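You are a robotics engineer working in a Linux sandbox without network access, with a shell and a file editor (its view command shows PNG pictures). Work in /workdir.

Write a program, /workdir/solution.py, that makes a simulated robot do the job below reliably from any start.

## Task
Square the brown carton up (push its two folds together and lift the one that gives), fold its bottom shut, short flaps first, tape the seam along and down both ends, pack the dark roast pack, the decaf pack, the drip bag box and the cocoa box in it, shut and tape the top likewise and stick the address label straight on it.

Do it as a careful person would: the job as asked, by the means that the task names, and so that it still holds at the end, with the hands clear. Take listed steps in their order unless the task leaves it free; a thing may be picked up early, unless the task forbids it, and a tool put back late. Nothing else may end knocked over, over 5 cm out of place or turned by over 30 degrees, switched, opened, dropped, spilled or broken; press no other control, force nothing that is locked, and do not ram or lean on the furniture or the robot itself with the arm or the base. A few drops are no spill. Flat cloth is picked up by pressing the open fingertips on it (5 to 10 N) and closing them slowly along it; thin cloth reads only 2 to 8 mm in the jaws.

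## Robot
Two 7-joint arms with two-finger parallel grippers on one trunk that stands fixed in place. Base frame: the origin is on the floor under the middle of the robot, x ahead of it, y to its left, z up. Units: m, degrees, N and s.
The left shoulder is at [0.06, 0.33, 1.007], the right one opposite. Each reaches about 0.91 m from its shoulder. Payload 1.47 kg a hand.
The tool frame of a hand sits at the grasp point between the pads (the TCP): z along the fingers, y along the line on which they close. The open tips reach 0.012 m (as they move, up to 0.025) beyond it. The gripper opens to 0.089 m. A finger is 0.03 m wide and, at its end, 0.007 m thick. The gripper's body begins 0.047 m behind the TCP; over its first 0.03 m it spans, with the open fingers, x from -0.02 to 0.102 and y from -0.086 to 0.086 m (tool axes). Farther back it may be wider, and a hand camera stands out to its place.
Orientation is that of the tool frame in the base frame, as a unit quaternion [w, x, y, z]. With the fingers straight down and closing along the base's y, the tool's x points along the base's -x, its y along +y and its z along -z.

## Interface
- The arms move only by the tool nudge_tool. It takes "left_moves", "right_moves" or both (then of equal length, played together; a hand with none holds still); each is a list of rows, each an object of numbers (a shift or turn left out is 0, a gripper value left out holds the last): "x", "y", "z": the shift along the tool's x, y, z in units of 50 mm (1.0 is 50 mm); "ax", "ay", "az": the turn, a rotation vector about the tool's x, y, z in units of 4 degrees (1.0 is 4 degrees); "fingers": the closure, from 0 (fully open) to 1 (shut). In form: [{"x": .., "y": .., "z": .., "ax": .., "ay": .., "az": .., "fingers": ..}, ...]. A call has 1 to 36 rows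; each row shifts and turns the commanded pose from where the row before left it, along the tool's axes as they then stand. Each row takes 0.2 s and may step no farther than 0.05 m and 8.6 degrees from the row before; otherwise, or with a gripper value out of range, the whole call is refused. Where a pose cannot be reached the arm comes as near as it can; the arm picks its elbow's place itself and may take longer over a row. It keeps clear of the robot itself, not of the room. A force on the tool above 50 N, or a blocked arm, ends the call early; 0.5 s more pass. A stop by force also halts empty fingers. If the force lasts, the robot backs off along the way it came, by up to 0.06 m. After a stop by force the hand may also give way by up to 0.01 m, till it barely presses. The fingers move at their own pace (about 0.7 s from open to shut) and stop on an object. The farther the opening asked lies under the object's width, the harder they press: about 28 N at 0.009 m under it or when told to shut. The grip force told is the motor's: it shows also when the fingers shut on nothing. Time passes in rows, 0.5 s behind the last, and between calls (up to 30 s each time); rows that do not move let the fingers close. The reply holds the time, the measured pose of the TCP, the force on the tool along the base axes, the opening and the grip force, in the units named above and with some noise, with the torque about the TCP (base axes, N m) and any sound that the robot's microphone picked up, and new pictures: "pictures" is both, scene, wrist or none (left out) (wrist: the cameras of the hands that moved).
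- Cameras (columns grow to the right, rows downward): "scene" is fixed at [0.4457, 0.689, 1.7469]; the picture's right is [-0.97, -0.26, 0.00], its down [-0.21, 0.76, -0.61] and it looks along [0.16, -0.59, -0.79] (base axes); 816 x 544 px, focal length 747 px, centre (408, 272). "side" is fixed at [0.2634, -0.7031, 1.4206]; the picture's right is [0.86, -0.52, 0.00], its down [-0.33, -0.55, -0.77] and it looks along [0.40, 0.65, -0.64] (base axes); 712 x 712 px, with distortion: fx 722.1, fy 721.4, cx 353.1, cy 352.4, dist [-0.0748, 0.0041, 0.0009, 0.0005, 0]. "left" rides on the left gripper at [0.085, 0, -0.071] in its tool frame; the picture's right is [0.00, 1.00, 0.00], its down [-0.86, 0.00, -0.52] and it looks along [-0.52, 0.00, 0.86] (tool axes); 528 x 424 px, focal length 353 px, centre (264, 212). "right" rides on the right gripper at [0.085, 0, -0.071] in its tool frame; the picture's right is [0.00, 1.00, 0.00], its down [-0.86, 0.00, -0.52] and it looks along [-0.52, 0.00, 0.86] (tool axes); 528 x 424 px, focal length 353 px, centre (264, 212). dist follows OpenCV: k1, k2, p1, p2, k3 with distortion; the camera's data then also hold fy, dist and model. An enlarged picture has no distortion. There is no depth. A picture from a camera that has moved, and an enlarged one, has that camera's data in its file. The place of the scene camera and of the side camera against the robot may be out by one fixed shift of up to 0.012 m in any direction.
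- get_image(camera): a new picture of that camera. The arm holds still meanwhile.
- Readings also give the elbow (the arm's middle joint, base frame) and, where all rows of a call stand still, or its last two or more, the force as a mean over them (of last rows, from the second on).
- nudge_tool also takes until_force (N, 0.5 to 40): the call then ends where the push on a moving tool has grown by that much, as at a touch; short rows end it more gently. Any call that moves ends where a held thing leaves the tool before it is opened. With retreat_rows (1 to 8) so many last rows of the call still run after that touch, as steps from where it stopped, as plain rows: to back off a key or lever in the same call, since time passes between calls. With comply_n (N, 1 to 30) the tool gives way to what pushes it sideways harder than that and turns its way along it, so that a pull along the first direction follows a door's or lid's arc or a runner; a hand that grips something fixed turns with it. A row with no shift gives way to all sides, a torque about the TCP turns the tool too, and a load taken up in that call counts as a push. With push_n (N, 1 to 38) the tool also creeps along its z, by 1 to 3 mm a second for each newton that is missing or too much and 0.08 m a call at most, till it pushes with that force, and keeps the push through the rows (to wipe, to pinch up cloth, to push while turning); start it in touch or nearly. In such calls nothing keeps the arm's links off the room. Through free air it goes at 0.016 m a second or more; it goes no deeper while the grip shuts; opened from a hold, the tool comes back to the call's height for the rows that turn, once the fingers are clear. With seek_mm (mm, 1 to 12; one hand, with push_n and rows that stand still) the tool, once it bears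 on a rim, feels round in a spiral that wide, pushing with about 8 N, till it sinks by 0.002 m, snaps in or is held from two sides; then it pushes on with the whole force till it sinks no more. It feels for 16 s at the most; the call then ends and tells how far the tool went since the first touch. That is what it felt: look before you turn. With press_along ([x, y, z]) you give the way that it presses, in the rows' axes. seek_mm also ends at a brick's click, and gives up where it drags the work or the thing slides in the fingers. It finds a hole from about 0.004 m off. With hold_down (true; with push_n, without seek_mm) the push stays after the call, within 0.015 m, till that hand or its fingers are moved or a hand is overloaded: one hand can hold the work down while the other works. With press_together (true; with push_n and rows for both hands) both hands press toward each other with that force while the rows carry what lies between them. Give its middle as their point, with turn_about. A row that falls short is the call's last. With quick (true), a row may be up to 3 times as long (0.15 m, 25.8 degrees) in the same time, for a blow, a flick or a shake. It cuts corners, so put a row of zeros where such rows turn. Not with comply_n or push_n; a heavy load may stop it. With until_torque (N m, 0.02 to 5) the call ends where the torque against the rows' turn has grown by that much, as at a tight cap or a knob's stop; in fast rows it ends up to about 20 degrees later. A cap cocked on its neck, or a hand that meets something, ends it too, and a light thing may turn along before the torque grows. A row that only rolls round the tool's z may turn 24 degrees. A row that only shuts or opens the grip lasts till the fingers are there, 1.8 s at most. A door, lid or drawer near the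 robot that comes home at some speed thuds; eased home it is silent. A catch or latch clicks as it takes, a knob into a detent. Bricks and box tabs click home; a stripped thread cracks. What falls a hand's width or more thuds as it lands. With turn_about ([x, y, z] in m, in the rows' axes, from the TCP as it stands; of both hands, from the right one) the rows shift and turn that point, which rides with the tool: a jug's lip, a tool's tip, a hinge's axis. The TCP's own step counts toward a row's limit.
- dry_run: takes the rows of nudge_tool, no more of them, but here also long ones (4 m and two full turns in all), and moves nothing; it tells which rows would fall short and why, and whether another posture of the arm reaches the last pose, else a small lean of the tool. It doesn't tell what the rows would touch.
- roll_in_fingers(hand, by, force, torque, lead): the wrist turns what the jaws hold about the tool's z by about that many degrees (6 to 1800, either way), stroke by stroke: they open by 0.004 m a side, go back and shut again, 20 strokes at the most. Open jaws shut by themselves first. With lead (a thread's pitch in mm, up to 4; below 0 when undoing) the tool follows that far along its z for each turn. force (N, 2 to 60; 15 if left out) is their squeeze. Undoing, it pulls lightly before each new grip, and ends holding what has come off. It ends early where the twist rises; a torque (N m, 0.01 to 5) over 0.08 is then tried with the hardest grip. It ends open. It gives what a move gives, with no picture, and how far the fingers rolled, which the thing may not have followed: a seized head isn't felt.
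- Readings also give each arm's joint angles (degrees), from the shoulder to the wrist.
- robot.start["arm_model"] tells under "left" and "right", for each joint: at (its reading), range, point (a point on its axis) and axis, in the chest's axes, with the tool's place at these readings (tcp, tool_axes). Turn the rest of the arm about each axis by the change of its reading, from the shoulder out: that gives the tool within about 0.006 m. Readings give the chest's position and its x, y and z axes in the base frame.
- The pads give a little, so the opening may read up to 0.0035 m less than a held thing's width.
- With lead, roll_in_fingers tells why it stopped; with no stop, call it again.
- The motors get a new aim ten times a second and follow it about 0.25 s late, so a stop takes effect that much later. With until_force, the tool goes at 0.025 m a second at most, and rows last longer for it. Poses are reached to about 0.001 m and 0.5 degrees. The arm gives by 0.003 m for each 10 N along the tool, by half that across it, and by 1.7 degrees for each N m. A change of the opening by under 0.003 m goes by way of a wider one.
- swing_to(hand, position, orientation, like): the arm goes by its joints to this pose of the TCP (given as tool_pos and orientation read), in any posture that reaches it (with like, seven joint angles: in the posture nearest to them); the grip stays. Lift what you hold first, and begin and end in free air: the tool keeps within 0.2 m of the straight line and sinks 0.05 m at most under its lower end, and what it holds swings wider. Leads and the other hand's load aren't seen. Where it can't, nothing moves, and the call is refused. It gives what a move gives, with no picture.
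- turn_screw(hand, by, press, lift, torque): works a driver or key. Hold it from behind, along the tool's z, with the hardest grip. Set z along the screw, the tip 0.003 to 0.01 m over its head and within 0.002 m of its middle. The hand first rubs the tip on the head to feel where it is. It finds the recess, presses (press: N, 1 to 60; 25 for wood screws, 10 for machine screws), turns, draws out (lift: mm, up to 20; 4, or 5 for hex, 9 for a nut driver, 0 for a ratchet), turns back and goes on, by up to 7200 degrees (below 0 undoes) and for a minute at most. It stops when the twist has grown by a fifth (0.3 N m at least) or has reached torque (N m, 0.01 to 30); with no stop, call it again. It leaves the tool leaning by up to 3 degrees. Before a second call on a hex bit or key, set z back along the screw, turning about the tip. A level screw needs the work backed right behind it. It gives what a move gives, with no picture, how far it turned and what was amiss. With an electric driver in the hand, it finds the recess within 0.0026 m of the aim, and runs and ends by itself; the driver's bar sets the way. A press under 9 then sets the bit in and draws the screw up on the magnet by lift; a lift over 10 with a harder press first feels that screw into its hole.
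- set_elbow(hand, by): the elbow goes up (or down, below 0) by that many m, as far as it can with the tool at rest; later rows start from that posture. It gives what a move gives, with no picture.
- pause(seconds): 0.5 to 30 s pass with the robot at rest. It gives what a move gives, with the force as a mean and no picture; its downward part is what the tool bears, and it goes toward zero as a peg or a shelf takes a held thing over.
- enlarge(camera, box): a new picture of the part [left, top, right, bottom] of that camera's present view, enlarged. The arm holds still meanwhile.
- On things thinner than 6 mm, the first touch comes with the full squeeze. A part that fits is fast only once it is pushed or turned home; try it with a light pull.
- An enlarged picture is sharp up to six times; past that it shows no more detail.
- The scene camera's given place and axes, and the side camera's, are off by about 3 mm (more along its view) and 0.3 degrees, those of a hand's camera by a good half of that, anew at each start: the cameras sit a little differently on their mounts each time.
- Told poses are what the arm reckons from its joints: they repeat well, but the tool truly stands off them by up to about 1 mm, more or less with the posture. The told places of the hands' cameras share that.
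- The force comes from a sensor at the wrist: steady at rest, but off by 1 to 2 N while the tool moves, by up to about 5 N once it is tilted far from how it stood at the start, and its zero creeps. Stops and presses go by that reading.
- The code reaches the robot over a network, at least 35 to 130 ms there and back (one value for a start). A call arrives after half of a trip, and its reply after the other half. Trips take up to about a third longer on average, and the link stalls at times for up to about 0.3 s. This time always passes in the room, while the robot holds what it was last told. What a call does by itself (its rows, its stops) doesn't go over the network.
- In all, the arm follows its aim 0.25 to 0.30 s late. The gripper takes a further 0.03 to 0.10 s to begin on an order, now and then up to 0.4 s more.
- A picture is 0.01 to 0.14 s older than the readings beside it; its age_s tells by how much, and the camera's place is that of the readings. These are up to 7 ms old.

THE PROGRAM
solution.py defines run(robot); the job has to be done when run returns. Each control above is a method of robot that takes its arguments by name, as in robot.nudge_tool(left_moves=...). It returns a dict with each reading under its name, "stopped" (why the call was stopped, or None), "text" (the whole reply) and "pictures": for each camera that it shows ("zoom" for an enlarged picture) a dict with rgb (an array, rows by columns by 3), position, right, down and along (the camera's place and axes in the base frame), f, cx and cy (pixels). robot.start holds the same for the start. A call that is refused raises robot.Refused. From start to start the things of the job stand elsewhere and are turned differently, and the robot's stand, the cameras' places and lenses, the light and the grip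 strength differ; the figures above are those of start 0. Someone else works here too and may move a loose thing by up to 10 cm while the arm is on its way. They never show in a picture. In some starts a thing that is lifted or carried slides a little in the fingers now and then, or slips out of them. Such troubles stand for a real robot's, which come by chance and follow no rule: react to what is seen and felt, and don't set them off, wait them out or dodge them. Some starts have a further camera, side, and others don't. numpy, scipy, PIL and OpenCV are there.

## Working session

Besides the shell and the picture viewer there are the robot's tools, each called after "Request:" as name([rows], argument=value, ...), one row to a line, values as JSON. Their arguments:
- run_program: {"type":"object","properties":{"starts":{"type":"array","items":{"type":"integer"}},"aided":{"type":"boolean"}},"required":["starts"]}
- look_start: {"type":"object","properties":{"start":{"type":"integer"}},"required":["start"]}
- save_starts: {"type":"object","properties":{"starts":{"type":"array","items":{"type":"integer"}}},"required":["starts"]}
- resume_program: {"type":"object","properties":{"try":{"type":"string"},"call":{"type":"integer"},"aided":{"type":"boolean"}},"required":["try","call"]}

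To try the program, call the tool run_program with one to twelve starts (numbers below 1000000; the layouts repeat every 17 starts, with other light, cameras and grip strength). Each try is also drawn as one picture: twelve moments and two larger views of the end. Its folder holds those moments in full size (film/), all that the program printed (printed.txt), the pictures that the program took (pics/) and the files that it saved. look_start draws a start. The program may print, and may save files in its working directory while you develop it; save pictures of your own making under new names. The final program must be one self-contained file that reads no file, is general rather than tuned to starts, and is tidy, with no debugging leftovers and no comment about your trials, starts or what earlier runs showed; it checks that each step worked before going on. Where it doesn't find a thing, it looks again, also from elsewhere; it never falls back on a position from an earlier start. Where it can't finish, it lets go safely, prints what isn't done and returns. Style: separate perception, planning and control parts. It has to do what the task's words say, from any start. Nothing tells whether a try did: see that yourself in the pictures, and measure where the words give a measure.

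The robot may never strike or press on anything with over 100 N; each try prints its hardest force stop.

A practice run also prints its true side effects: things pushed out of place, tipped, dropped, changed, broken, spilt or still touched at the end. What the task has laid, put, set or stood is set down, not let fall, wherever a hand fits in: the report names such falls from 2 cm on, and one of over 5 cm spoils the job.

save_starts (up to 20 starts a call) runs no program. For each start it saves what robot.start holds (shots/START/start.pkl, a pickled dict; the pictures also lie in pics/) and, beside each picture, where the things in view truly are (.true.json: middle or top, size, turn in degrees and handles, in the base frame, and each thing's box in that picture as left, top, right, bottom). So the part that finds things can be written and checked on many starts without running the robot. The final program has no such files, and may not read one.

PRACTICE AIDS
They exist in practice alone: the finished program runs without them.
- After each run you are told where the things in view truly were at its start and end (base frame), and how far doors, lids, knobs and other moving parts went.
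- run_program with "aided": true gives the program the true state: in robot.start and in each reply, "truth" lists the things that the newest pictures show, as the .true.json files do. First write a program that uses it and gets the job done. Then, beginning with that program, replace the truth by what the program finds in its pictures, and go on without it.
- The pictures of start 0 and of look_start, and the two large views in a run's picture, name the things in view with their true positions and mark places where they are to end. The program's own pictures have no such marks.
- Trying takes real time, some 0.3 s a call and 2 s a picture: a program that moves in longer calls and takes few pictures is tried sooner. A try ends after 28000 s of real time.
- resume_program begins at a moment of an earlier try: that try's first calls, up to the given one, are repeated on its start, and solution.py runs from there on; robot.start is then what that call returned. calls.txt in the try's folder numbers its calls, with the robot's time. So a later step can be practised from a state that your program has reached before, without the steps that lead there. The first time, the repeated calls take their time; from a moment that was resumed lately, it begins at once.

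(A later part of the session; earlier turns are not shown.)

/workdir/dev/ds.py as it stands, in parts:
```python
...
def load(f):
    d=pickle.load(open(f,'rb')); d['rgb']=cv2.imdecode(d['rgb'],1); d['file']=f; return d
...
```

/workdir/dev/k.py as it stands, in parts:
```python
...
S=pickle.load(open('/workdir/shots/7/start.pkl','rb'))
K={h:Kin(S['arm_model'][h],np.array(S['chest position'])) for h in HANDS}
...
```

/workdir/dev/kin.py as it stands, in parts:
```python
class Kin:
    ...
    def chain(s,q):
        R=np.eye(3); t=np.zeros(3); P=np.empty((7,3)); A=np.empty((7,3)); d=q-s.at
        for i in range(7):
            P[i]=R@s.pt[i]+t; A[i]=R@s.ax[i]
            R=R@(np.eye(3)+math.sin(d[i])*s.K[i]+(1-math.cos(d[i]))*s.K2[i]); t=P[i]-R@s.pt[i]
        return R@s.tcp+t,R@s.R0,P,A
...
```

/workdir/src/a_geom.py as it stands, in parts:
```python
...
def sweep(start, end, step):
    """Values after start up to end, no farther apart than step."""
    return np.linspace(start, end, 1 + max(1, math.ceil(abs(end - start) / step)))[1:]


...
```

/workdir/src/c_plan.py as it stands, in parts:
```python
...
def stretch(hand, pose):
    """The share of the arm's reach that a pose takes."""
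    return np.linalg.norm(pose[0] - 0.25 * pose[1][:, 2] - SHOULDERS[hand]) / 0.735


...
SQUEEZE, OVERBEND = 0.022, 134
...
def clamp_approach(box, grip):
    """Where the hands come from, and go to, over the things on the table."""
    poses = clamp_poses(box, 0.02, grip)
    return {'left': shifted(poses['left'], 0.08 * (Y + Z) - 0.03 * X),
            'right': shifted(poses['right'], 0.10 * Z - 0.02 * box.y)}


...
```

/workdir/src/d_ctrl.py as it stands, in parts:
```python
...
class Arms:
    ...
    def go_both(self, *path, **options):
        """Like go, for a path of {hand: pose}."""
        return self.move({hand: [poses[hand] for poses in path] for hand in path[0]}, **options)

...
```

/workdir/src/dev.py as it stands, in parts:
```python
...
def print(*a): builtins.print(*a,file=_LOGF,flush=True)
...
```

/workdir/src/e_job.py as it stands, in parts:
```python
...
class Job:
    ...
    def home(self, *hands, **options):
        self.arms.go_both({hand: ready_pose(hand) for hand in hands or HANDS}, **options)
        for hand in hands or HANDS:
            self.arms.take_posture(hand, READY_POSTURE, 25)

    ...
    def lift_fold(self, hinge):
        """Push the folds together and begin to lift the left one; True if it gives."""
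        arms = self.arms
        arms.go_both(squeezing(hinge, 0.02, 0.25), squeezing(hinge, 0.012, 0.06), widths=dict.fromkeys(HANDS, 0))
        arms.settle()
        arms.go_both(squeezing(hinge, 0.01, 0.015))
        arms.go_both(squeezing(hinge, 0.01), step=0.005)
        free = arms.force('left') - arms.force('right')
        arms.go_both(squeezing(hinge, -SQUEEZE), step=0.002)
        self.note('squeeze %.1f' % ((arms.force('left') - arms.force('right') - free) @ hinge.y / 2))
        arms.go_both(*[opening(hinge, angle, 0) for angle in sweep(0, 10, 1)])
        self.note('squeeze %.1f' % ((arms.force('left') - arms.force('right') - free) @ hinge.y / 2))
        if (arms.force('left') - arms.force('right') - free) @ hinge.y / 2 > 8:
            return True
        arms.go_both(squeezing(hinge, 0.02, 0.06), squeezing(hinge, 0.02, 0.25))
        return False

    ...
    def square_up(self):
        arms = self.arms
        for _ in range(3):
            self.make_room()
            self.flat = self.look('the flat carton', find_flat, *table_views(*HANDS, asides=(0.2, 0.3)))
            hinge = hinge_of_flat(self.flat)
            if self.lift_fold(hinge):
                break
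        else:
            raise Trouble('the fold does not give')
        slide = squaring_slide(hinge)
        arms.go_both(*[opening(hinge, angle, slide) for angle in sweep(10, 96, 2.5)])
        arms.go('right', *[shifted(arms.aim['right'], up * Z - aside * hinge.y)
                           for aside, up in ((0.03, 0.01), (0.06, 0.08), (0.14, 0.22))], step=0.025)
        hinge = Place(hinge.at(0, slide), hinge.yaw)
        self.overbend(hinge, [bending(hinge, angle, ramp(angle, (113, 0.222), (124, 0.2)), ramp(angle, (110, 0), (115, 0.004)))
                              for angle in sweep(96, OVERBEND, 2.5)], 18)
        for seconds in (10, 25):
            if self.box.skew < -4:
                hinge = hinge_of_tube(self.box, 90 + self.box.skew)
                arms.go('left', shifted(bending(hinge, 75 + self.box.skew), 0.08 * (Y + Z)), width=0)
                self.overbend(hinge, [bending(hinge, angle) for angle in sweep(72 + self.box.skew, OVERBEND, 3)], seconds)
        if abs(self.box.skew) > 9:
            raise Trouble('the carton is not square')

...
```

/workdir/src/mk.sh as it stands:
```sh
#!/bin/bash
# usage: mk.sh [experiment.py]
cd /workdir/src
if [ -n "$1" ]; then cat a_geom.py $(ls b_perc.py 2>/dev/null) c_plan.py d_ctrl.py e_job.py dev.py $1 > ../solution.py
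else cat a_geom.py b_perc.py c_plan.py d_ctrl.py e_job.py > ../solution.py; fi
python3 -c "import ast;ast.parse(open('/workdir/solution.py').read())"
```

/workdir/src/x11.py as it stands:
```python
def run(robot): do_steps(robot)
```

```bash
cd /workdir/src; python3 - <<'E'
s=open('e_job.py').read()
s=s.replace("""        arms = self.arms
        arms.go_both(clamp_approach(box, grip), clamp_poses""","""        arms = self.arms
        self.home()
        arms.go_both(clamp_approach(box, grip), clamp_poses""")
s=s.replace("for angle in sweep(96, OVERBEND, 2.5)], 18)","for angle in sweep(96, OVERBEND, 2.5)], 15)")
s=s.replace("if abs(self.box.skew) > 9:","if not -8 < self.box.skew < 15:")
open('e_job.py','w').write(s)
E
./mk.sh x11.py
```

```text
(no output)
```

Request:
run_program(starts=[20,21,23,25,26,27], aided=true)

```text
start 20: the program ran to its end; ended at 841 s after 443 calls; force stops 0; side effects: none; picture: runs/063_start20/film.png
truly, at the start (base frame, m): brown carton middle [0.648, 0.022, 0.742], turned -88.0 degrees; dark roast pack middle [0.567, 0.272, 0.762], turned -90.0 degrees; brown carton inside top [0.598, 0.02, 0.838], turned -88.0 degrees; decaf pack middle [0.601, -0.317, 0.762], turned -10.0 degrees; drip bag box middle [0.706, 0.206, 0.76], turned -176.0 degrees; cocoa box middle [0.77, -0.325, 0.761], turned -153.0 degrees; address label middle [0.642, 0.326, 0.815], turned -90.0 degrees; label feeder middle [0.67, 0.325, 0.777], turned -90.0 degrees; brown carton left bottom flap middle [0.547, 0.033, 0.749], turned to 0.0 degrees (shut 90.0, open 0.0); brown carton front bottom flap middle [0.544, 0.018, 0.742], turned to 0.0 degrees (shut 90.0, open 0.0); brown carton back bottom flap middle [0.551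, -0.172, 0.752], turned to 0.0 degrees (shut 90.0, open 0.0); brown carton right bottom flap middle [0.555, -0.187, 0.745], turned to -0.0 degrees (shut 90.0, open 0.0); brown carton left wall middle [0.647, 0.037, 0.749], turned to 2.0 degrees (shut 90.0, open 0.0); brown carton back wall middle [0.654, -0.168, 0.752], turned to 178.0 degrees (shut 90.0, open 0.0); brown carton right wall middle [0.655, -0.183, 0.745], turned to 2.0 degrees (shut 90.0, open 0.0); brown carton left top flap middle [0.747, 0.04, 0.749], turned to 0.0 degrees (shut 90.0, open 0.0)
truly, at the end (base frame, m): brown carton middle [0.679, 0.033, 0.797], turned -41.0 degrees; dark roast pack middle [0.575, -0.001, 0.769], turned -41.0 degrees; brown carton inside top [0.615, -0.039, 0.748], turned -41.0 degrees; decaf pack middle [0.663, -0.077, 0.769], turned 140.0 degrees; drip bag box middle [0.581, -0.007, 0.811], turned 139.0 degrees; cocoa box middle [0.654, -0.071, 0.812], turned -40.0 degrees; address label middle [0.647, -0.002, 0.855], turned -131.0 degrees; brown carton back top flap middle [0.587, -0.079, 0.853], turned to 89.9 degrees (shut 90.0, open 0.0); brown carton back wall middle [0.556, -0.116, 0.797], turned to 91.8 degrees (shut 90.0, open 0.0); label feeder middle [0.67, 0.325, 0.777], turned -90.0 degrees; brown carton right top flap middle [0.664, -0.084, 0.849], turned to 89.8 degrees (shut 90.0, open 0.0); brown carton left top flap middle [0.571, 0.002, 0.849], turned to 89.8 degrees (shut 90.0, open 0.0); brown carton left wall middle [0.534, 0.033, 0.797], turned to 88.2 degrees (shut 90.0, open 0.0); brown carton right wall middle [0.701, -0.115, 0.797], turned to 88.2 degrees (shut 90.0, open 0.0); brown carton front top flap middle [0.647, -0.003, 0.853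], turned to 90.1 degrees (shut 90.0, open 0.0); brown carton back bottom flap middle [0.587, -0.079, 0.742], turned to 90.0 degrees (shut 90.0, open 0.0)
truly, parts that move: brown carton left bottom flap turns from 90 (shut) to 0 (open) degrees: 0 at the start, -0.3 to 98.3 on the way, 89.8 at the end; brown carton front bottom flap turns from 90 (shut) to 0 (open) degrees: 0 at the start, 0 to 90.2 on the way, 90 at the end; brown carton back bottom flap turns from 90 (shut) to 0 (open) degrees: 0 at the start, -1.5 to 90.3 on the way, 90 at the end; brown carton right bottom flap turns from 90 (shut) to 0 (open) degrees: -0 at the start, -0 to 98.6 on the way, 89.8 at the end; brown carton left wall turns from 90 (shut) to 0 (open) degrees: 2 at the start, 2 to 135 on the way, 88.2 at the end; brown carton back wall turns from 90 (shut) to 0 (open) degrees: 178 at the start, 45 to 178 on the way, 91.8 at the end; brown carton right wall turns from 90 (shut) to 0 (open) degrees: 2 at the start, 2 to 135 on the way, 88.2 at the end; brown carton left top flap turns from 90 (shut) to 0 (open) degrees: 0 at the start, 0 to 96 on the way, 89.8 at the end
done t840 wall 1421

start 21: the program ran to its end; ended at 47 s after 35 calls; force stops 0; side effects: none; picture: runs/063_start21/film.png
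truly, at the start (base frame, m): brown carton middle [0.694, 0.093, 0.742], turned -105.0 degrees; dark roast pack middle [0.621, 0.399, 0.762], turned -149.0 degrees; brown carton inside top [0.646, 0.106, 0.838], turned -105.0 degrees; decaf pack middle [0.562, -0.261, 0.762], turned 10.0 degrees; drip bag box middle [0.694, 0.271, 0.76], turned -3.0 degrees; cocoa box middle [0.763, -0.271, 0.761], turned -11.0 degrees; address label middle [0.758, 0.414, 0.815], turned -120.0 degrees; brown carton back bottom flap middle [0.546, -0.064, 0.752], turned to 0.0 degrees (shut 90.0, open 0.0); brown carton right bottom flap middle [0.545, -0.08, 0.745], turned to -0.0 degrees (shut 90.0, open 0.0); brown carton back wall middle [0.646, -0.091, 0.752], turned to 178.0 degrees (shut 90.0, open 0.0); brown carton right wall middle [0.642, -0.106, 0.745], turned to 2.0 degrees (shut 90.0, open 0.0); brown carton front bottom flap middle [0.594, 0.119, 0.742], turned to 0.0 degrees (shut 90.0, open 0.0); brown carton left bottom flap middle [0.601, 0.133, 0.749], turned to 0.0 degrees (shut 90.0, open 0.0); brown carton back top flap middle [0.746, -0.117, 0.752], turned to 0.0 degrees (shut 90.0, open 0.0); brown carton right top flap middle [0.739, -0.131, 0.745], turned to -0.0 degrees (shut 90.0, open 0.0); brown carton left wall middle [0.698, 0.108, 0.749], turned to 2.0 degrees (shut 90.0, open 0.0)
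truly, at the end (base frame, m): brown carton middle [0.694, 0.093, 0.742], turned -105.0 degrees; dark roast pack middle [0.621, 0.399, 0.762], turned -149.0 degrees; brown carton inside top [0.646, 0.106, 0.838], turned -105.0 degrees; decaf pack middle [0.59, -0.31, 0.762], turned 10.0 degrees; drip bag box middle [0.68, 0.292, 0.76], turned -7.0 degrees; cocoa box middle [0.763, -0.271, 0.761], turned -11.0 degrees; address label middle [0.758, 0.414, 0.815], turned -120.0 degrees; brown carton left wall middle [0.698, 0.108, 0.749], turned to 2.0 degrees (shut 90.0, open 0.0); label feeder middle [0.782, 0.4, 0.777], turned -120.0 degrees; brown carton back wall middle [0.646, -0.091, 0.752], turned to 178.0 degrees (shut 90.0, open 0.0); brown carton right wall middle [0.642, -0.106, 0.745], turned to 2.0 degrees (shut 90.0, open 0.0); brown carton left bottom flap middle [0.601, 0.133, 0.749], turned to 0.0 degrees (shut 90.0, open 0.0); brown carton left top flap middle [0.795, 0.082, 0.749], turned to 0.0 degrees (shut 90.0, open 0.0); brown carton right top flap middle [0.739, -0.131, 0.745], turned to -0.0 degrees (shut 90.0, open 0.0); brown carton back top flap middle [0.746, -0.117, 0.752], turned to 0.0 degrees (shut 90.0, open 0.0); brown carton right bottom flap middle [0.545, -0.08, 0.745], turned to -0.0 degrees (shut 90.0, open 0.0)
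truly, parts that move: brown carton back bottom flap turns from 90 (shut) to 0 (open) degrees: 0 at the start, 0 to 0 on the way, 0 at the end; brown carton right bottom flap turns from 90 (shut) to 0 (open) degrees: -0 at the start, -0 to -0 on the way, -0 at the end; brown carton back wall turns from 90 (shut) to 0 (open) degrees: 178 at the start, 178 to 178 on the way, 178 at the end; brown carton right wall turns from 90 (shut) to 0 (open) degrees: 2 at the start, 2 to 2 on the way, 2 at the end; brown carton front bottom flap turns from 90 (shut) to 0 (open) degrees: 0 at the start, 0 to 0 on the way, 0 at the end; brown carton left bottom flap turns from 90 (shut) to 0 (open) degrees: 0 at the start, 0 to 0 on the way, 0 at the end; brown carton back top flap turns from 90 (shut) to 0 (open) degrees: 0 at the start, 0 to 0 on the way, 0 at the end; brown carton right top flap turns from 90 (shut) to 0 (open) degrees: -0 at the start, -0 to -0 on the way, -0 at the end
TROUBLE in squaring the carton up : a pose is out of reach call 32

start 23: the program ran to its end; ended at 170 s after 83 calls; force stops 0; side effects: none; picture: runs/063_start23/film.png
truly, at the start (base frame, m): brown carton middle [0.68, -0.065, 0.742], turned -90.0 degrees; dark roast pack middle [0.547, 0.092, 0.762], turned 17.0 degrees; brown carton inside top [0.63, -0.065, 0.838], turned -90.0 degrees; decaf pack middle [0.585, -0.432, 0.762], turned -2.0 degrees; drip bag box middle [0.715, 0.112, 0.76], turned -3.0 degrees; cocoa box middle [0.71, -0.432, 0.761], turned 2.0 degrees; address label middle [0.678, 0.235, 0.815], turned -90.0 degrees; brown carton back bottom flap middle [0.576, -0.255, 0.752], turned to 0.0 degrees (shut 90.0, open 0.0); brown carton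 right bottom flap middle [0.58, -0.27, 0.745], turned to -0.0 degrees (shut 90.0, open 0.0); brown carton back wall middle [0.68, -0.255, 0.752], turned to 178.0 degrees (shut 90.0, open 0.0); brown carton front bottom flap middle [0.576, -0.065, 0.742], turned to 0.0 degrees (shut 90.0, open 0.0); brown carton right wall middle [0.68, -0.27, 0.745], turned to 2.0 degrees (shut 90.0, open 0.0); brown carton left bottom flap middle [0.58, -0.05, 0.749], turned to 0.0 degrees (shut 90.0, open 0.0); brown carton left wall middle [0.68, -0.05, 0.749], turned to 2.0 degrees (shut 90.0, open 0.0)
truly, at the end (base frame, m): brown carton middle [0.681, -0.014, 0.891], turned 138.0 degrees; dark roast pack middle [0.566, 0.156, 0.762], turned 17.0 degrees; brown carton inside top [0.616, -0.086, 0.941], turned 138.0 degrees; decaf pack middle [0.585, -0.432, 0.762], turned -2.0 degrees; drip bag box middle [0.733, 0.131, 0.76], turned -3.0 degrees; cocoa box middle [0.71, -0.432, 0.761], turned 2.0 degrees; address label middle [0.678, 0.235, 0.815], turned -90.0 degrees; brown carton front bottom flap middle [0.681, -0.014, 0.995], turned to 0.0 degrees (shut 90.0, open 0.0); brown carton right bottom flap middle [0.557, -0.035, 0.975], turned to 49.3 degrees (shut 90.0, open 0.0); brown carton left bottom flap middle [0.671, -0.134, 0.975], turned to 48.9 degrees (shut 90.0, open 0.0); brown carton back bottom flap middle [0.546, -0.155, 0.995], turned to -1.4 degrees (shut 90.0, open 0.0); brown carton right wall middle [0.531, -0.01, 0.891], turned to 88.2 degrees (shut 90.0, open 0.0); brown carton left wall middle [0.697, -0.159, 0.891], turned to 88.2 degrees (shut 90.0, open 0.0); brown carton back wall middle [0.547, -0.155, 0.891], turned to 91.8 degrees (shut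 90.0, open 0.0); brown carton front top flap middle [0.681, -0.015, 0.788], turned to 0.2 degrees (shut 90.0, open 0.0); brown carton right top flap middle [0.531, -0.01, 0.792], turned to 0.1 degrees (shut 90.0, open 0.0)
truly, parts that move: brown carton back bottom flap turns from 90 (shut) to 0 (open) degrees: 0 at the start, -1.5 to 0 on the way, -1.4 at the end; brown carton right bottom flap turns from 90 (shut) to 0 (open) degrees: -0 at the start, -0 to 98.3 on the way, 49.3 at the end; brown carton back wall turns from 90 (shut) to 0 (open) degrees: 178 at the start, 45 to 178 on the way, 91.8 at the end; brown carton front bottom flap turns from 90 (shut) to 0 (open) degrees: 0 at the start, 0 to 0 on the way, 0 at the end; brown carton right wall turns from 90 (shut) to 0 (open) degrees: 2 at the start, 2 to 135 on the way, 88.2 at the end; brown carton left bottom flap turns from 90 (shut) to 0 (open) degrees: 0 at the start, 0 to 97.7 on the way, 48.9 at the end; brown carton left wall turns from 90 (shut) to 0 (open) degrees: 2 at the start, 2 to 135 on the way, 88.2 at the end; brown carton left top flap turns from 90 (shut) to 0 (open) degrees: 0 at the start, 0 to 0 on the way, 0 at the end
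TROUBLE in folding its bottom shut : a pose is out of reach call 80

start 25: the program ran to its end; ended at 811 s after 420 calls; force stops 0; side effects: none; picture: runs/063_start25/film.png
truly, at the start (base frame, m): brown carton middle [0.658, 0.144, 0.742], turned -84.0 degrees; dark roast pack middle [0.593, 0.354, 0.762], turned -29.0 degrees; brown carton inside top [0.609, 0.139, 0.838], turned -84.0 degrees; decaf pack middle [0.58, -0.205, 0.762], turned 21.0 degrees; drip bag box middle [0.71, 0.32, 0.76], turned 3.0 degrees; cocoa box middle [0.715, -0.256, 0.761], turned 83.0 degrees; address label middle [0.728, 0.471, 0.815], turned -120.0 degrees; brown carton back bottom flap middle [0.575, -0.055, 0.752], turned to 0.0 degrees (shut 90.0, open 0.0); brown carton back wall middle [0.678, -0.045, 0.752], turned to 178.0 degrees (shut 90.0, open 0.0); brown carton front bottom flap middle [0.555, 0.133, 0.742], turned to 0.0 degrees (shut 90.0, open 0.0); brown carton left bottom flap middle [0.557, 0.149, 0.749], turned to 0.0 degrees (shut 90.0, open 0.0); brown carton back top flap middle [0.781, -0.034, 0.752], turned to 0.0 degrees (shut 90.0, open 0.0); brown carton left wall middle [0.657, 0.159, 0.749], turned to 2.0 degrees (shut 90.0, open 0.0)
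truly, at the end (base frame, m): brown carton middle [0.683, 0.032, 0.797], turned -41.0 degrees; dark roast pack middle [0.576, -0.006, 0.769], turned -39.0 degrees; brown carton inside top [0.619, -0.041, 0.748], turned -41.0 degrees; decaf pack middle [0.667, -0.08, 0.769], turned 141.0 degrees; drip bag box middle [0.583, -0.01, 0.811], turned -40.0 degrees; cocoa box middle [0.657, -0.072, 0.812], turned 140.0 degrees; address label middle [0.649, -0.006, 0.855], turned -131.0 degrees; brown carton back top flap middle [0.591, -0.081, 0.853], turned to 90.0 degrees (shut 90.0, open 0.0); brown carton back wall middle [0.56, -0.118, 0.797], turned to 91.6 degrees (shut 90.0, open 0.0); brown carton left top flap middle [0.574, 0.0, 0.849], turned to 89.8 degrees (shut 90.0, open 0.0); brown carton left wall middle [0.537, 0.03, 0.797], turned to 88.4 degrees (shut 90.0, open 0.0); brown carton front top flap middle [0.651, -0.004, 0.853], turned to 90.0 degrees (shut 90.0, open 0.0); brown carton back bottom flap middle [0.591, -0.081, 0.742], turned to 90.0 degrees (shut 90.0, open 0.0)
truly, parts that move: brown carton back bottom flap turns from 90 (shut) to 0 (open) degrees: 0 at the start, -1.5 to 90.3 on the way, 90 at the end; brown carton back wall turns from 90 (shut) to 0 (open) degrees: 178 at the start, 45 to 178 on the way, 91.6 at the end; brown carton front bottom flap turns from 90 (shut) to 0 (open) degrees: 0 at the start, 0 to 90.2 on the way, 90 at the end; brown carton left bottom flap turns from 90 (shut) to 0 (open) degrees: 0 at the start, -0.3 to 97.7 on the way, 89.8 at the end; brown carton back top flap turns from 90 (shut) to 0 (open) degrees: 0 at the start, -0.9 to 90.3 on the way, 90 at the end; brown carton left wall turns from 90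 (shut) to 0 (open) degrees: 2 at the start, 2 to 135 on the way, 88.4 at the end; brown carton right bottom flap turns from 90 (shut) to 0 (open) degrees: -0 at the start, -0 to 97.8 on the way, 89.8 at the end; brown carton right wall turns from 90 (shut) to 0 (open) degrees: 2 at the start, 2 to 97.6 on the way, 88.4 at the end
done t811 wall 1400

start 26: the program ran to its end; ended at 515 s after 267 calls; force stops 0; side effects: parcel cocoa is still touched; picture: runs/063_start26/film.png
truly, at the start (base frame, m): brown carton middle [0.68, 0.035, 0.742], turned -90.0 degrees; dark roast pack middle [0.563, 0.354, 0.762], turned 164.0 degrees; brown carton inside top [0.63, 0.035, 0.838], turned -90.0 degrees; decaf pack middle [0.585, -0.332, 0.762], turned -2.0 degrees; drip bag box middle [0.644, 0.202, 0.76], turned -113.0 degrees; cocoa box middle [0.727, -0.314, 0.761], turned -87.0 degrees; address label middle [0.678, 0.335, 0.815], turned -90.0 degrees; brown carton left bottom flap middle [0.58, 0.05, 0.749], turned to 0.0 degrees (shut 90.0, open 0.0); label feeder middle [0.706, 0.335, 0.777], turned -90.0 degrees; brown carton front bottom flap middle [0.576, 0.035, 0.742], turned to 0.0 degrees (shut 90.0, open 0.0); brown carton left wall middle [0.68, 0.05, 0.749], turned to 2.0 degrees (shut 90.0, open 0.0); brown carton back bottom flap middle [0.576, -0.155, 0.752], turned to 0.0 degrees (shut 90.0, open 0.0); brown carton right bottom flap middle [0.58, -0.17, 0.745], turned to -0.0 degrees (shut 90.0, open 0.0)
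truly, at the end (base frame, m): brown carton middle [0.678, 0.033, 0.797], turned -42.0 degrees; dark roast pack middle [0.572, -0.003, 0.769], turned 138.0 degrees; brown carton inside top [0.613, -0.038, 0.748], turned -42.0 degrees; decaf pack middle [0.657, -0.077, 0.769], turned 138.0 degrees; drip bag box middle [0.58, -0.009, 0.811], turned 138.0 degrees; cocoa box middle [0.666, -0.129, 1.0], turned 176.0 degrees; address label middle [0.678, 0.335, 0.815], turned -90.0 degrees; brown carton right top flap middle [0.698, -0.115, 0.897], turned to 0.1 degrees (shut 90.0, open 0.0); brown carton back top flap middle [0.551, -0.114, 0.901], turned to -0.3 degrees (shut 90.0, open 0.0); brown carton front top flap middle [0.677, 0.033, 0.901], turned to 1.4 degrees (shut 90.0, open 0.0); brown carton right wall middle [0.698, -0.115, 0.797], turned to 88.5 degrees (shut 90.0, open 0.0); brown carton left top flap middle [0.531, 0.035, 0.897], turned to 0.0 degrees (shut 90.0, open 0.0); brown carton back wall middle [0.551, -0.114, 0.797], turned to 91.5 degrees (shut 90.0, open 0.0); brown carton right bottom flap middle [0.661, -0.083, 0.745], turned to 89.8 degrees (shut 90.0, open 0.0); brown carton back bottom flap middle [0.584, -0.078, 0.742], turned to 90.0 degrees (shut 90.0, open 0.0); brown carton front bottom flap middle [0.645, -0.002, 0.742], turned to 90.0 degrees (shut 90.0, open 0.0)
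truly, parts that move: brown carton left bottom flap turns from 90 (shut) to 0 (open) degrees: 0 at the start, -0.1 to 97.6 on the way, 89.8 at the end; brown carton front bottom flap turns from 90 (shut) to 0 (open) degrees: 0 at the start, 0 to 90.2 on the way, 90 at the end; brown carton left wall turns from 90 (shut) to 0 (open) degrees: 2 at the start, 2 to 133.5 on the way, 88.5 at the end; brown carton back bottom flap turns from 90 (shut) to 0 (open) degrees: 0 at the start, -0.5 to 90.3 on the way, 90 at the end; brown carton right bottom flap turns from 90 (shut) to 0 (open) degrees: -0 at the start, -0 to 98 on the way, 89.8 at the end; brown carton left top flap turns from 90 (shut) to 0 (open) degrees: 0 at the start, 0 to 0 on the way, 0 at the end; brown carton front top flap turns from 90 (shut) to 0 (open) degrees: 0 at the start, 0 to 5 on the way, 1.4 at the end; brown carton back wall turns from 90 (shut) to 0 (open) degrees: 178 at the start, 46.5 to 178 on the way, 91.5 at the end
TROUBLE in packing the cocoa box : a pose is out of reach call 264

start 27: the program ran to its end; ended at 173 s after 85 calls; force stops 0; side effects: parcel left bottom is still touched; parcel right bottom is still touched; picture: runs/063_start27/film.png
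truly, at the start (base frame, m): brown carton middle [0.669, 0.026, 0.742], turned -88.0 degrees; dark roast pack middle [0.588, 0.24, 0.762], turned 145.0 degrees; brown carton inside top [0.619, 0.023, 0.838], turned -88.0 degrees; decaf pack middle [0.592, -0.315, 0.762], turned -1.0 degrees; drip bag box middle [0.713, 0.191, 0.76], turned -174.0 degrees; cocoa box middle [0.711, -0.32, 0.761], turned -16.0 degrees; address label middle [0.804, 0.328, 0.815], turned -75.0 degrees; brown carton back bottom flap middle [0.573, -0.169, 0.752], turned to 0.0 degrees (shut 90.0, open 0.0); brown carton right bottom flap middle [0.578, -0.184, 0.745], turned to -0.0 degrees (shut 90.0, open 0.0); brown carton back wall middle [0.677, -0.164, 0.752], turned to 178.0 degrees (shut 90.0, open 0.0); brown carton right wall middle [0.678, -0.179, 0.745], turned to 2.0 degrees (shut 90.0, open 0.0); brown carton front bottom flap middle [0.565, 0.021, 0.742], turned to 0.0 degrees (shut 90.0, open 0.0); brown carton left bottom flap middle [0.568, 0.036, 0.749], turned to 0.0 degrees (shut 90.0, open 0.0); brown carton right top flap middle [0.778, -0.175, 0.745], turned to -0.0 degrees (shut 90.0, open 0.0); brown carton back top flap middle [0.781, -0.16, 0.752], turned to 0.0 degrees (shut 90.0, open 0.0); brown carton left wall middle [0.668, 0.041, 0.749], turned to 2.0 degrees (shut 90.0, open 0.0)
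truly, at the end (base frame, m): brown carton middle [0.686, 0.018, 0.891], turned 136.0 degrees; dark roast pack middle [0.588, 0.24, 0.762], turned 145.0 degrees; brown carton inside top [0.619, -0.052, 0.941], turned 136.0 degrees; decaf pack middle [0.592, -0.315, 0.762], turned -1.0 degrees; drip bag box middle [0.737, 0.177, 0.76], turned -174.0 degrees; cocoa box middle [0.723, -0.366, 0.761], turned -16.0 degrees; address label middle [0.804, 0.328, 0.815], turned -75.0 degrees; brown carton front bottom flap middle [0.686, 0.018, 0.995], turned to 0.0 degrees (shut 90.0, open 0.0); brown carton left bottom flap middle [0.67, -0.099, 0.971], turned to 55.2 degrees (shut 90.0, open 0.0); brown carton right bottom flap middle [0.564, -0.001, 0.97], turned to 56.1 degrees (shut 90.0, open 0.0); brown carton back bottom flap middle [0.548, -0.119, 0.995], turned to -1.4 degrees (shut 90.0, open 0.0); brown carton left wall middle [0.698, -0.127, 0.891], turned to 88.1 degrees (shut 90.0, open 0.0); brown carton right wall middle [0.536, 0.027, 0.891], turned to 88.1 degrees (shut 90.0, open 0.0); brown carton back wall middle [0.548, -0.118, 0.891], turned to 91.9 degrees (shut 90.0, open 0.0); brown carton front top flap middle [0.686, 0.018, 0.788], turned to 0.3 degrees (shut 90.0, open 0.0); brown carton left top flap middle [0.698, -0.127, 0.792], turned to 0.0 degrees (shut 90.0, open 0.0)
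truly, parts that move: brown carton back bottom flap turns from 90 (shut) to 0 (open) degrees: 0 at the start, -1.5 to 0 on the way, -1.4 at the end; brown carton right bottom flap turns from 90 (shut) to 0 (open) degrees: -0 at the start, -0 to 97.7 on the way, 56.1 at the end; brown carton back wall turns from 90 (shut) to 0 (open) degrees: 178 at the start, 45 to 178 on the way, 91.9 at the end; brown carton right wall turns from 90 (shut) to 0 (open) degrees: 2 at the start, 2 to 135 on the way, 88.1 at the end; brown carton front bottom flap turns from 90 (shut) to 0 (open) degrees: 0 at the start, 0 to 0 on the way, 0 at the end; brown carton left bottom flap turns from 90 (shut) to 0 (open) degrees: 0 at the start, -0.2 to 97.8 on the way, 55.2 at the end; brown carton right top flap turns from 90 (shut) to 0 (open) degrees: -0 at the start, -0 to 0.1 on the way, 0.1 at the end; brown carton back top flap turns from 90 (shut) to 0 (open) degrees: 0 at the start, -0.8 to 1.8 on the way, 1.8 at the end
TROUBLE in folding its bottom shut : a pose is out of reach call 82
```

View /workdir/runs/063_start20/film.png

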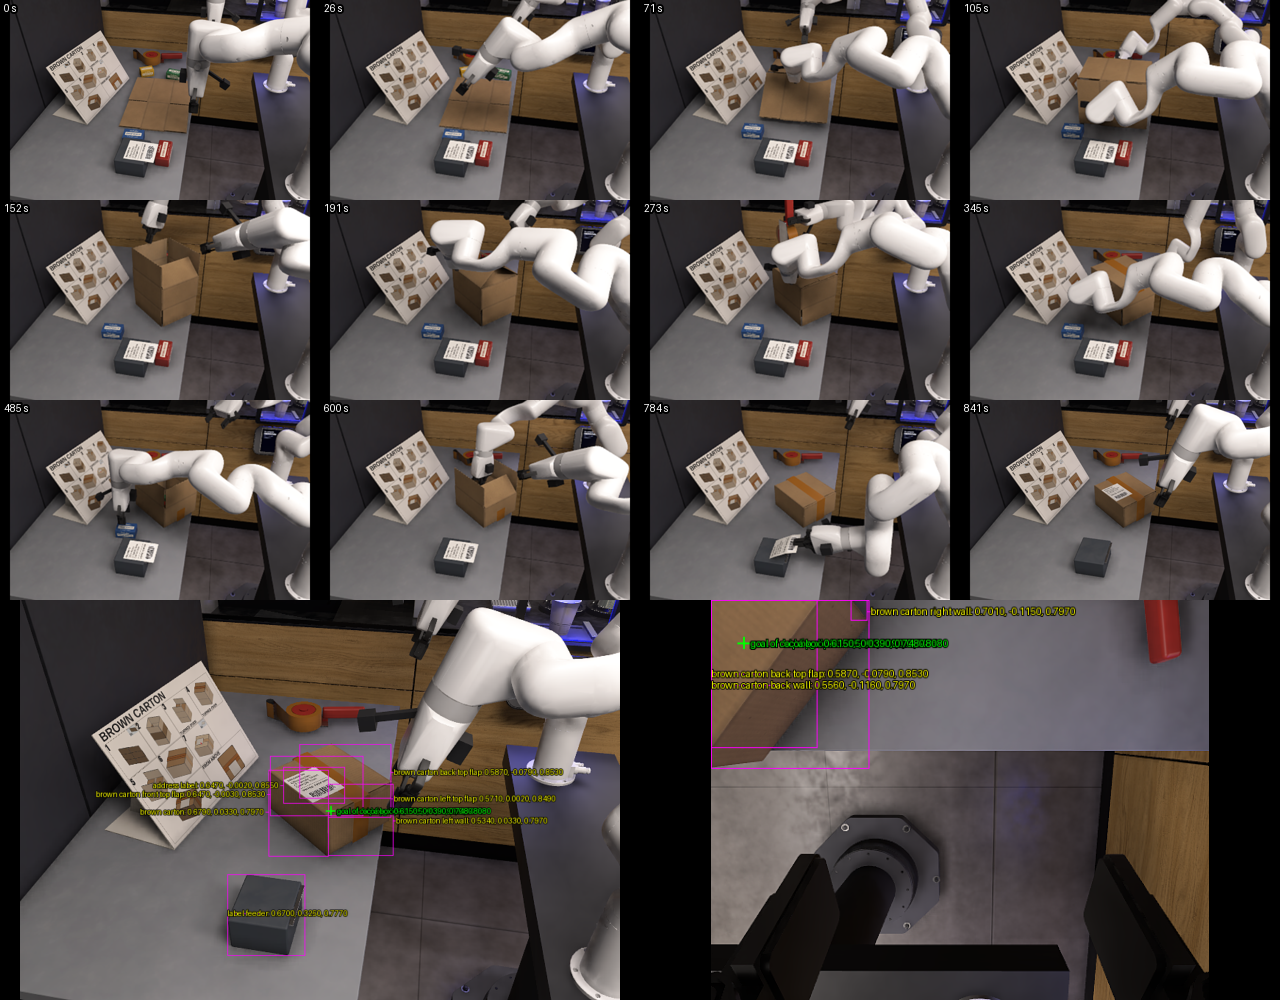

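```bash
cd /workdir; cat > dev/q.sh <<'E'
#!/bin/bash
# joints log: q.sh run_start n_last
grep -v '^       C\|#\| pic ' /workdir/runs/$1*/log.txt | sed 's/ F\[[^]]*\]//g; s/ C\[.*//; s/ \(t[0-9]*\)\.[0-9]\/[0-9]*/ \1/; s/; the commanded.*//' | tail -${2:-8} | cut -c1-${3:-230}
E
chmod +x dev/q.sh; for s in 21 23 26 27; do echo == $s; dev/q.sh 063_start$s 7; done
```

```text
== 21
26 t39 l[682 298 1019] w0 q[3 32 0 65 -0 83 -2] 
   > good drip bag box
27 t41 l[634 279 1044] w89 q[4 -3 1 121 -1 29 1] 
   < [682 295 760] 173.1 skew 0.0
29 t43 l[434 199 1179] w89 q[5 -48 15 141 -6 41 24] | r[435 -199 1179] w89 q[-0 -49 19 141 2 41 18] 
32 t46 l[724 232 1020] w0 q[4 55 2 26 10 99 -8] | r[616 -224 1023] w0 q[-6 14 14 92 8 70 20] !! row 9 (row 9: the arm is stretched; short by 0.009 m and 1.0 degrees)
TROUBLE in squaring the carton up : a pose is out of reach call 32
== 23
75 t155 r[698 -160 1063] w0 q[-22 30 46 76 -12 64 62] 
76 t160 r[635 -94 959] w0 q[-9 32 41 83 -20 67 75] 
77 t162 r[650 -115 1085] w0 q[-16 26 45 75 -12 72 69] 
78 t164 r[477 -242 1097] w0 q[-33 -36 23 138 60 63 7] 
79 t168 l[634 -60 1078] w89 q[28 39 10 49 -5 79 85] 
80 t169 l[634 -61 1030] w89 q[32 54 6 27 -4 93 84] !! row 4 (row 4: the arm is stretched; short by 0.005 m and 1.0 degrees)
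TROUBLE in folding its bottom shut : a pose is out of reach call 80
== 26
259 t505 r[756 -315 814] w66 q[2 56 -2 58 2 66 88] 
260 t507 r[754 -315 774] w66 q[2 59 -2 59 2 62 88] 
261 t508 r[754 -316 774] w50 q[2 59 -2 59 2 62 88] 
262 t509 r[754 -316 794] w50 q[2 58 -2 58 2 64 88] 
263 t511 r[753 -316 1014] w50 q[3 41 -3 53 2 77 87] 
264 t515 r[665 -129 1013] w50 q[55 69 -101 58 74 107 175] !! row 13 (row 13: joint 7 at its end (1 is at the shoulder); short by 0.012 m and 6.0 degrees)
TROUBLE in packing the cocoa box : a pose is out of reach call 264
== 27
77 t157 r[704 -125 1062] w0 q[-13 32 40 70 -12 66 64] 
78 t161 r[641 -60 959] w0 q[-1 36 37 77 -21 70 77] 
79 t163 r[656 -79 1084] w0 q[-7 30 42 68 -15 75 72] 
80 t165 r[483 -207 1098] w0 q[-27 -35 24 137 60 58 12] 
81 t170 l[642 -23 1079] w89 q[26 34 7 56 -2 77 81] 
82 t172 l[642 -26 1003] w89 q[30 56 5 26 -4 97 81] !! row 6 (row 6: the arm is stretched; short by 0.005 m and 1.0 degrees)
TROUBLE in folding its bottom shut : a pose is out of reach call 82
```

```bash
cd /workdir; cat dev/kin.py; cat > /tmp/t3.py <<'E'
exec(open('/workdir/dev/k.py').read())
import glob,re
for f in sorted(glob.glob('/workdir/shots/*/start.pkl'))[:20:3]:
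    s=pickle.load(open(f,'rb')); print(f,s['chest position'],s['arm_model']['left'].keys() if 0 else '')
print([ (j['range']) for j in S['arm_model']['left']['joints']] if 'joints' in S['arm_model']['left'] else S['arm_model']['left'])
rows=[]
for f in glob.glob('/workdir/runs/06[23]_*/log.txt'):
    for l in open(f):
        for h,q in re.findall(r'([lr])\[[^]]*\] F\[[^]]*\] w\d+ q\[([^]]*)\]',l):
            q=np.array(q.split(),float); h={'l':'left','r':'right'}[h]
            if q[3]<52: rows.append((q[3],stretch(h,K[h].chain(np.radians(q))[:2]),f[-16:-8],l.split()[0],h,q))
for r in sorted(rows,key=lambda r:r[0])[:40]: print('%.0f %.3f'%r[:2],*r[2:])
E
python3 /tmp/t3.py
```

```text
class Kin:
    """Forward and inverse kinematics of one arm from the told model."""
    def __init__(s,m,chest):
        s.at=np.radians(m['at']); s.lo,s.hi=np.radians(np.array(m['range'])).T
        s.pt=np.array(m['point'])+chest; s.ax=np.array([unit(a) for a in m['axis']])
        s.tcp=np.array(m['tcp'])+chest; s.R0=Rot.from_matrix(np.array(m['tool_axes']).T).as_matrix()
        s.K=[np.array([[0,-a[2],a[1]],[a[2],0,-a[0]],[-a[1],a[0],0]]) for a in s.ax]; s.K2=[k@k for k in s.K]
    def chain(s,q):
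        R=np.eye(3); t=np.zeros(3); P=np.empty((7,3)); A=np.empty((7,3)); d=q-s.at
        for i in range(7):
            P[i]=R@s.pt[i]+t; A[i]=R@s.ax[i]
            R=R@(np.eye(3)+math.sin(d[i])*s.K[i]+(1-math.cos(d[i]))*s.K2[i]); t=P[i]-R@s.pt[i]
        return R@s.tcp+t,R@s.R0,P,A
    def ik(s,p,R,q,it=60,margin=math.radians(2)):
        q=np.array(q,float)
        for _ in range(it):
            pp,RR,P,A=s.chain(q)
            e=np.r_[p-pp,0.3*Rot.from_matrix(R@RR.T).as_rotvec()]
            n=np.linalg.norm(e)
            if n<2e-4: break
            J=np.vstack([np.cross(A,pp-P).T,0.3*A.T])
            for _ in range(3):
                dq=J.T@np.linalg.solve(J@J.T+(1e-4+0.05*n*n)*np.eye(6),e)
                bad=((q<=s.lo+margin)&(dq<0))|((q>=s.hi-margin)&(dq>0))
                if not bad.any(): break
                J[:,bad]=0
            q=np.clip(q+dq*min(1,0.4/max(1e-9,np.abs(dq).max())),s.lo+margin,s.hi-margin)
        return q,n
    def all(s,p,R,n=40,seed=0):
        g=np.random.default_rng(seed); out=[]
        for _ in range(n):
            q,e=s.ik(p,R,g.uniform(s.lo,s.hi)*0.7)
            if e<1e-3: out.append(q)
        return out
    def best(s,p,R,seed=None,pref=None):
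        """posture near the natural one"""
        pref=np.radians([0,20,0,100,0,60,0]) if pref is None else np.radians(pref); w=np.array([.5,.5,1,.1,.3,.3,.15])
        best=None
        seeds=[np.radians(seed)] if seed is not None else [np.radians([a,20,0,100,j5,j6,j7]) for a in (10,) for j5,j6 in((0,60),(70,70),(-70,70),(0,-30)) for j7 in(-90,0,90)]
        for q in seeds:
            q,e=s.ik(p,R,q)
            if e>1e-3: continue
            for _ in range(25):
                pp,RR,P,A=s.chain(q); J=np.vstack([np.cross(A,pp-P).T,0.3*A.T]); n=np.linalg.svd(J)[2][-1]
                t=-(n@(w*(q-pref)))/(n@(w*n))
                if abs(t)<0.01: break
                q2,e2=s.ik(p,R,q+n*np.clip(t*0.6,-.2,.2))
                if e2>1e-3: break
                q=q2
            c=w@(q-pref)**2
            if best is None or c<best[0]: best=(c,q)
        return None if best is None else np.degrees(best[1])
/workdir/shots/0/start.pkl [-0.0, -0.0001, 1.0071] 
/workdir/shots/11/start.pkl [0.0, 0.0, 1.007] 
/workdir/shots/14/start.pkl [-0.0, 0.0, 1.007] 
/workdir/shots/2/start.pkl [0.0001, 0.0001, 1.0069] 
/workdir/shots/5/start.pkl [0.0, -0.0001, 1.007] 
/workdir/shots/8/start.pkl [0.0001, 0.0002, 1.0071] 
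{'at': [85.31, -33.4, -49.12, 118.4, -24.73, 85.51, -136.59], 'range': [[-175.0, 175.0], [-116.0, 118.0], [-175.0, 175.0], [-3.0, 181.0], [-175.0, 175.0], [-95.0, 178.0], [-175.0, 175.0]], 'point': [[0.06, 0.33, 0.0], [0.06, 0.33, 0.0], [0.0468, 0.4908, 0.2446], [0.0887, 0.4654, 0.2635], [0.3629, 0.2502, 0.3063], [0.3629, 0.2502, 0.3063], [0.418, 0.1981, 0.2091]], 'axis': [[0.0, 0.0, -1.0], [0.9966, 0.0818, 0.0], [0.0451, -0.5487, -0.8348], [0.6007, 0.6826, -0.4162], [-0.7236, 0.6856, 0.0801], [0.6878, 0.7259, 0.0008], [0.0008, -0.0018, 1.0]], 'slides': [False, False, False, False, False, False, False], 'tcp': [0.4179, 0.1984, 0.0593], 'tool_axes': [[-1.0, 0.0009, 0.0008], [0.0009, 1.0, 0.0018], [-0.0008, 0.0018, -1.0]]}
26 0.980 _start21 32 left [ 4. 55.  2. 26. 10. 99. -8.]
26 0.981 _start27 82 left [30. 56.  5. 26. -4. 97. 81.]
27 0.982 _start23 80 left [32. 54.  6. 27. -4. 93. 84.]
32 0.983 _start33 24 left [14. 70.  8. 32. -8. 78.  2.]
34 0.982 _start33 23 left [13. 70.  8. 34. -8. 76.  3.]
42 0.974 _start20 253 left [13. 62.  1. 42. -1. 76. 18.]
42 0.974 _start20 256 left [12. 65.  1. 42. -1. 73. 17.]
43 0.973 _start20 277 right [  5.  62. -12.  43.  11.  75.  -3.]
44 0.968 _start33 95 right [ -2.  67. -40.  44.  43.  68. -32.]
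44 0.971 _start20 257 left [12. 67.  1. 44. -1. 68. 17.]
44 0.971 _start20 258 left [12. 67.  1. 44. -1. 68. 17.]
44 0.971 _start20 259 left [12. 66.  1. 44. -1. 70. 17.]
44 0.971 _start20 279 right [  5.  64. -12.  44.  11.  72.  -4.]
44 0.971 _start20 280 right [  5.  64. -12.  44.  11.  72.  -4.]
45 0.970 _start20 281 right [  5.  64. -12.  45.  11.  72.  -4.]
46 0.962 _start33 98 right [ -2.  73. -40.  46.  47.  61. -35.]
46 0.962 _start33 99 right [ -2.  72. -40.  46.  47.  61. -35.]
46 0.967 _start22 84 right [-13.  61. -23.  46.  21.  76. -24.]
48 0.965 _start33 147 right [-24.  54.  13.  48.  -8.  67. -16.]
48 0.965 _start33 150 right [-24.  54.  12.  48.  -6.  68. -17.]
48 0.962 _start22 67 left [27. 49. 12. 48. -9. 83. 84.]
48 0.963 _start22 139 right [-24.  52.   4.  48.  -3.  81. -15.]
48 0.962 _start25 80 left [ 21.  49.  22.  48. -16.  84.  87.]
49 0.962 _start23 79 left [28. 39. 10. 49. -5. 79. 85.]
49 0.962 _start22 136 right [-25.  52.   5.  49.  -4.  79. -15.]
49 0.963 _start20 287 right [  8.  58. -11.  49.  10.  74. -28.]
50 0.959 _start33 148 right [-23.  66.  12.  50.  -8.  53. -16.]
50 0.959 _start33 149 right [-23.  66.  12.  50.  -8.  53. -16.]
50 0.959 2_start7 67 left [35. 47. -7. 50.  6. 82. 78.]
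50 0.962 _start23 26 left [12. 60.  9. 50. -8. 70.  1.]
50 0.962 _start22 138 right [-24.  64.   4.  50.  -4.  66. -15.]
51 0.960 _start23 25 left [12. 61.  9. 51. -8. 68.  1.]
51 0.959 _start22 87 right [-11.  65. -25.  51.  24.  68. -26.]
51 0.959 _start22 88 right [-11.  66. -25.  51.  24.  68. -25.]
51 0.960 _start22 137 right [-24.  63.   4.  51.  -4.  65. -15.]
51 0.956 _start20 79 left [ 23.  48.  17.  51. -12.  83.  86.]
```

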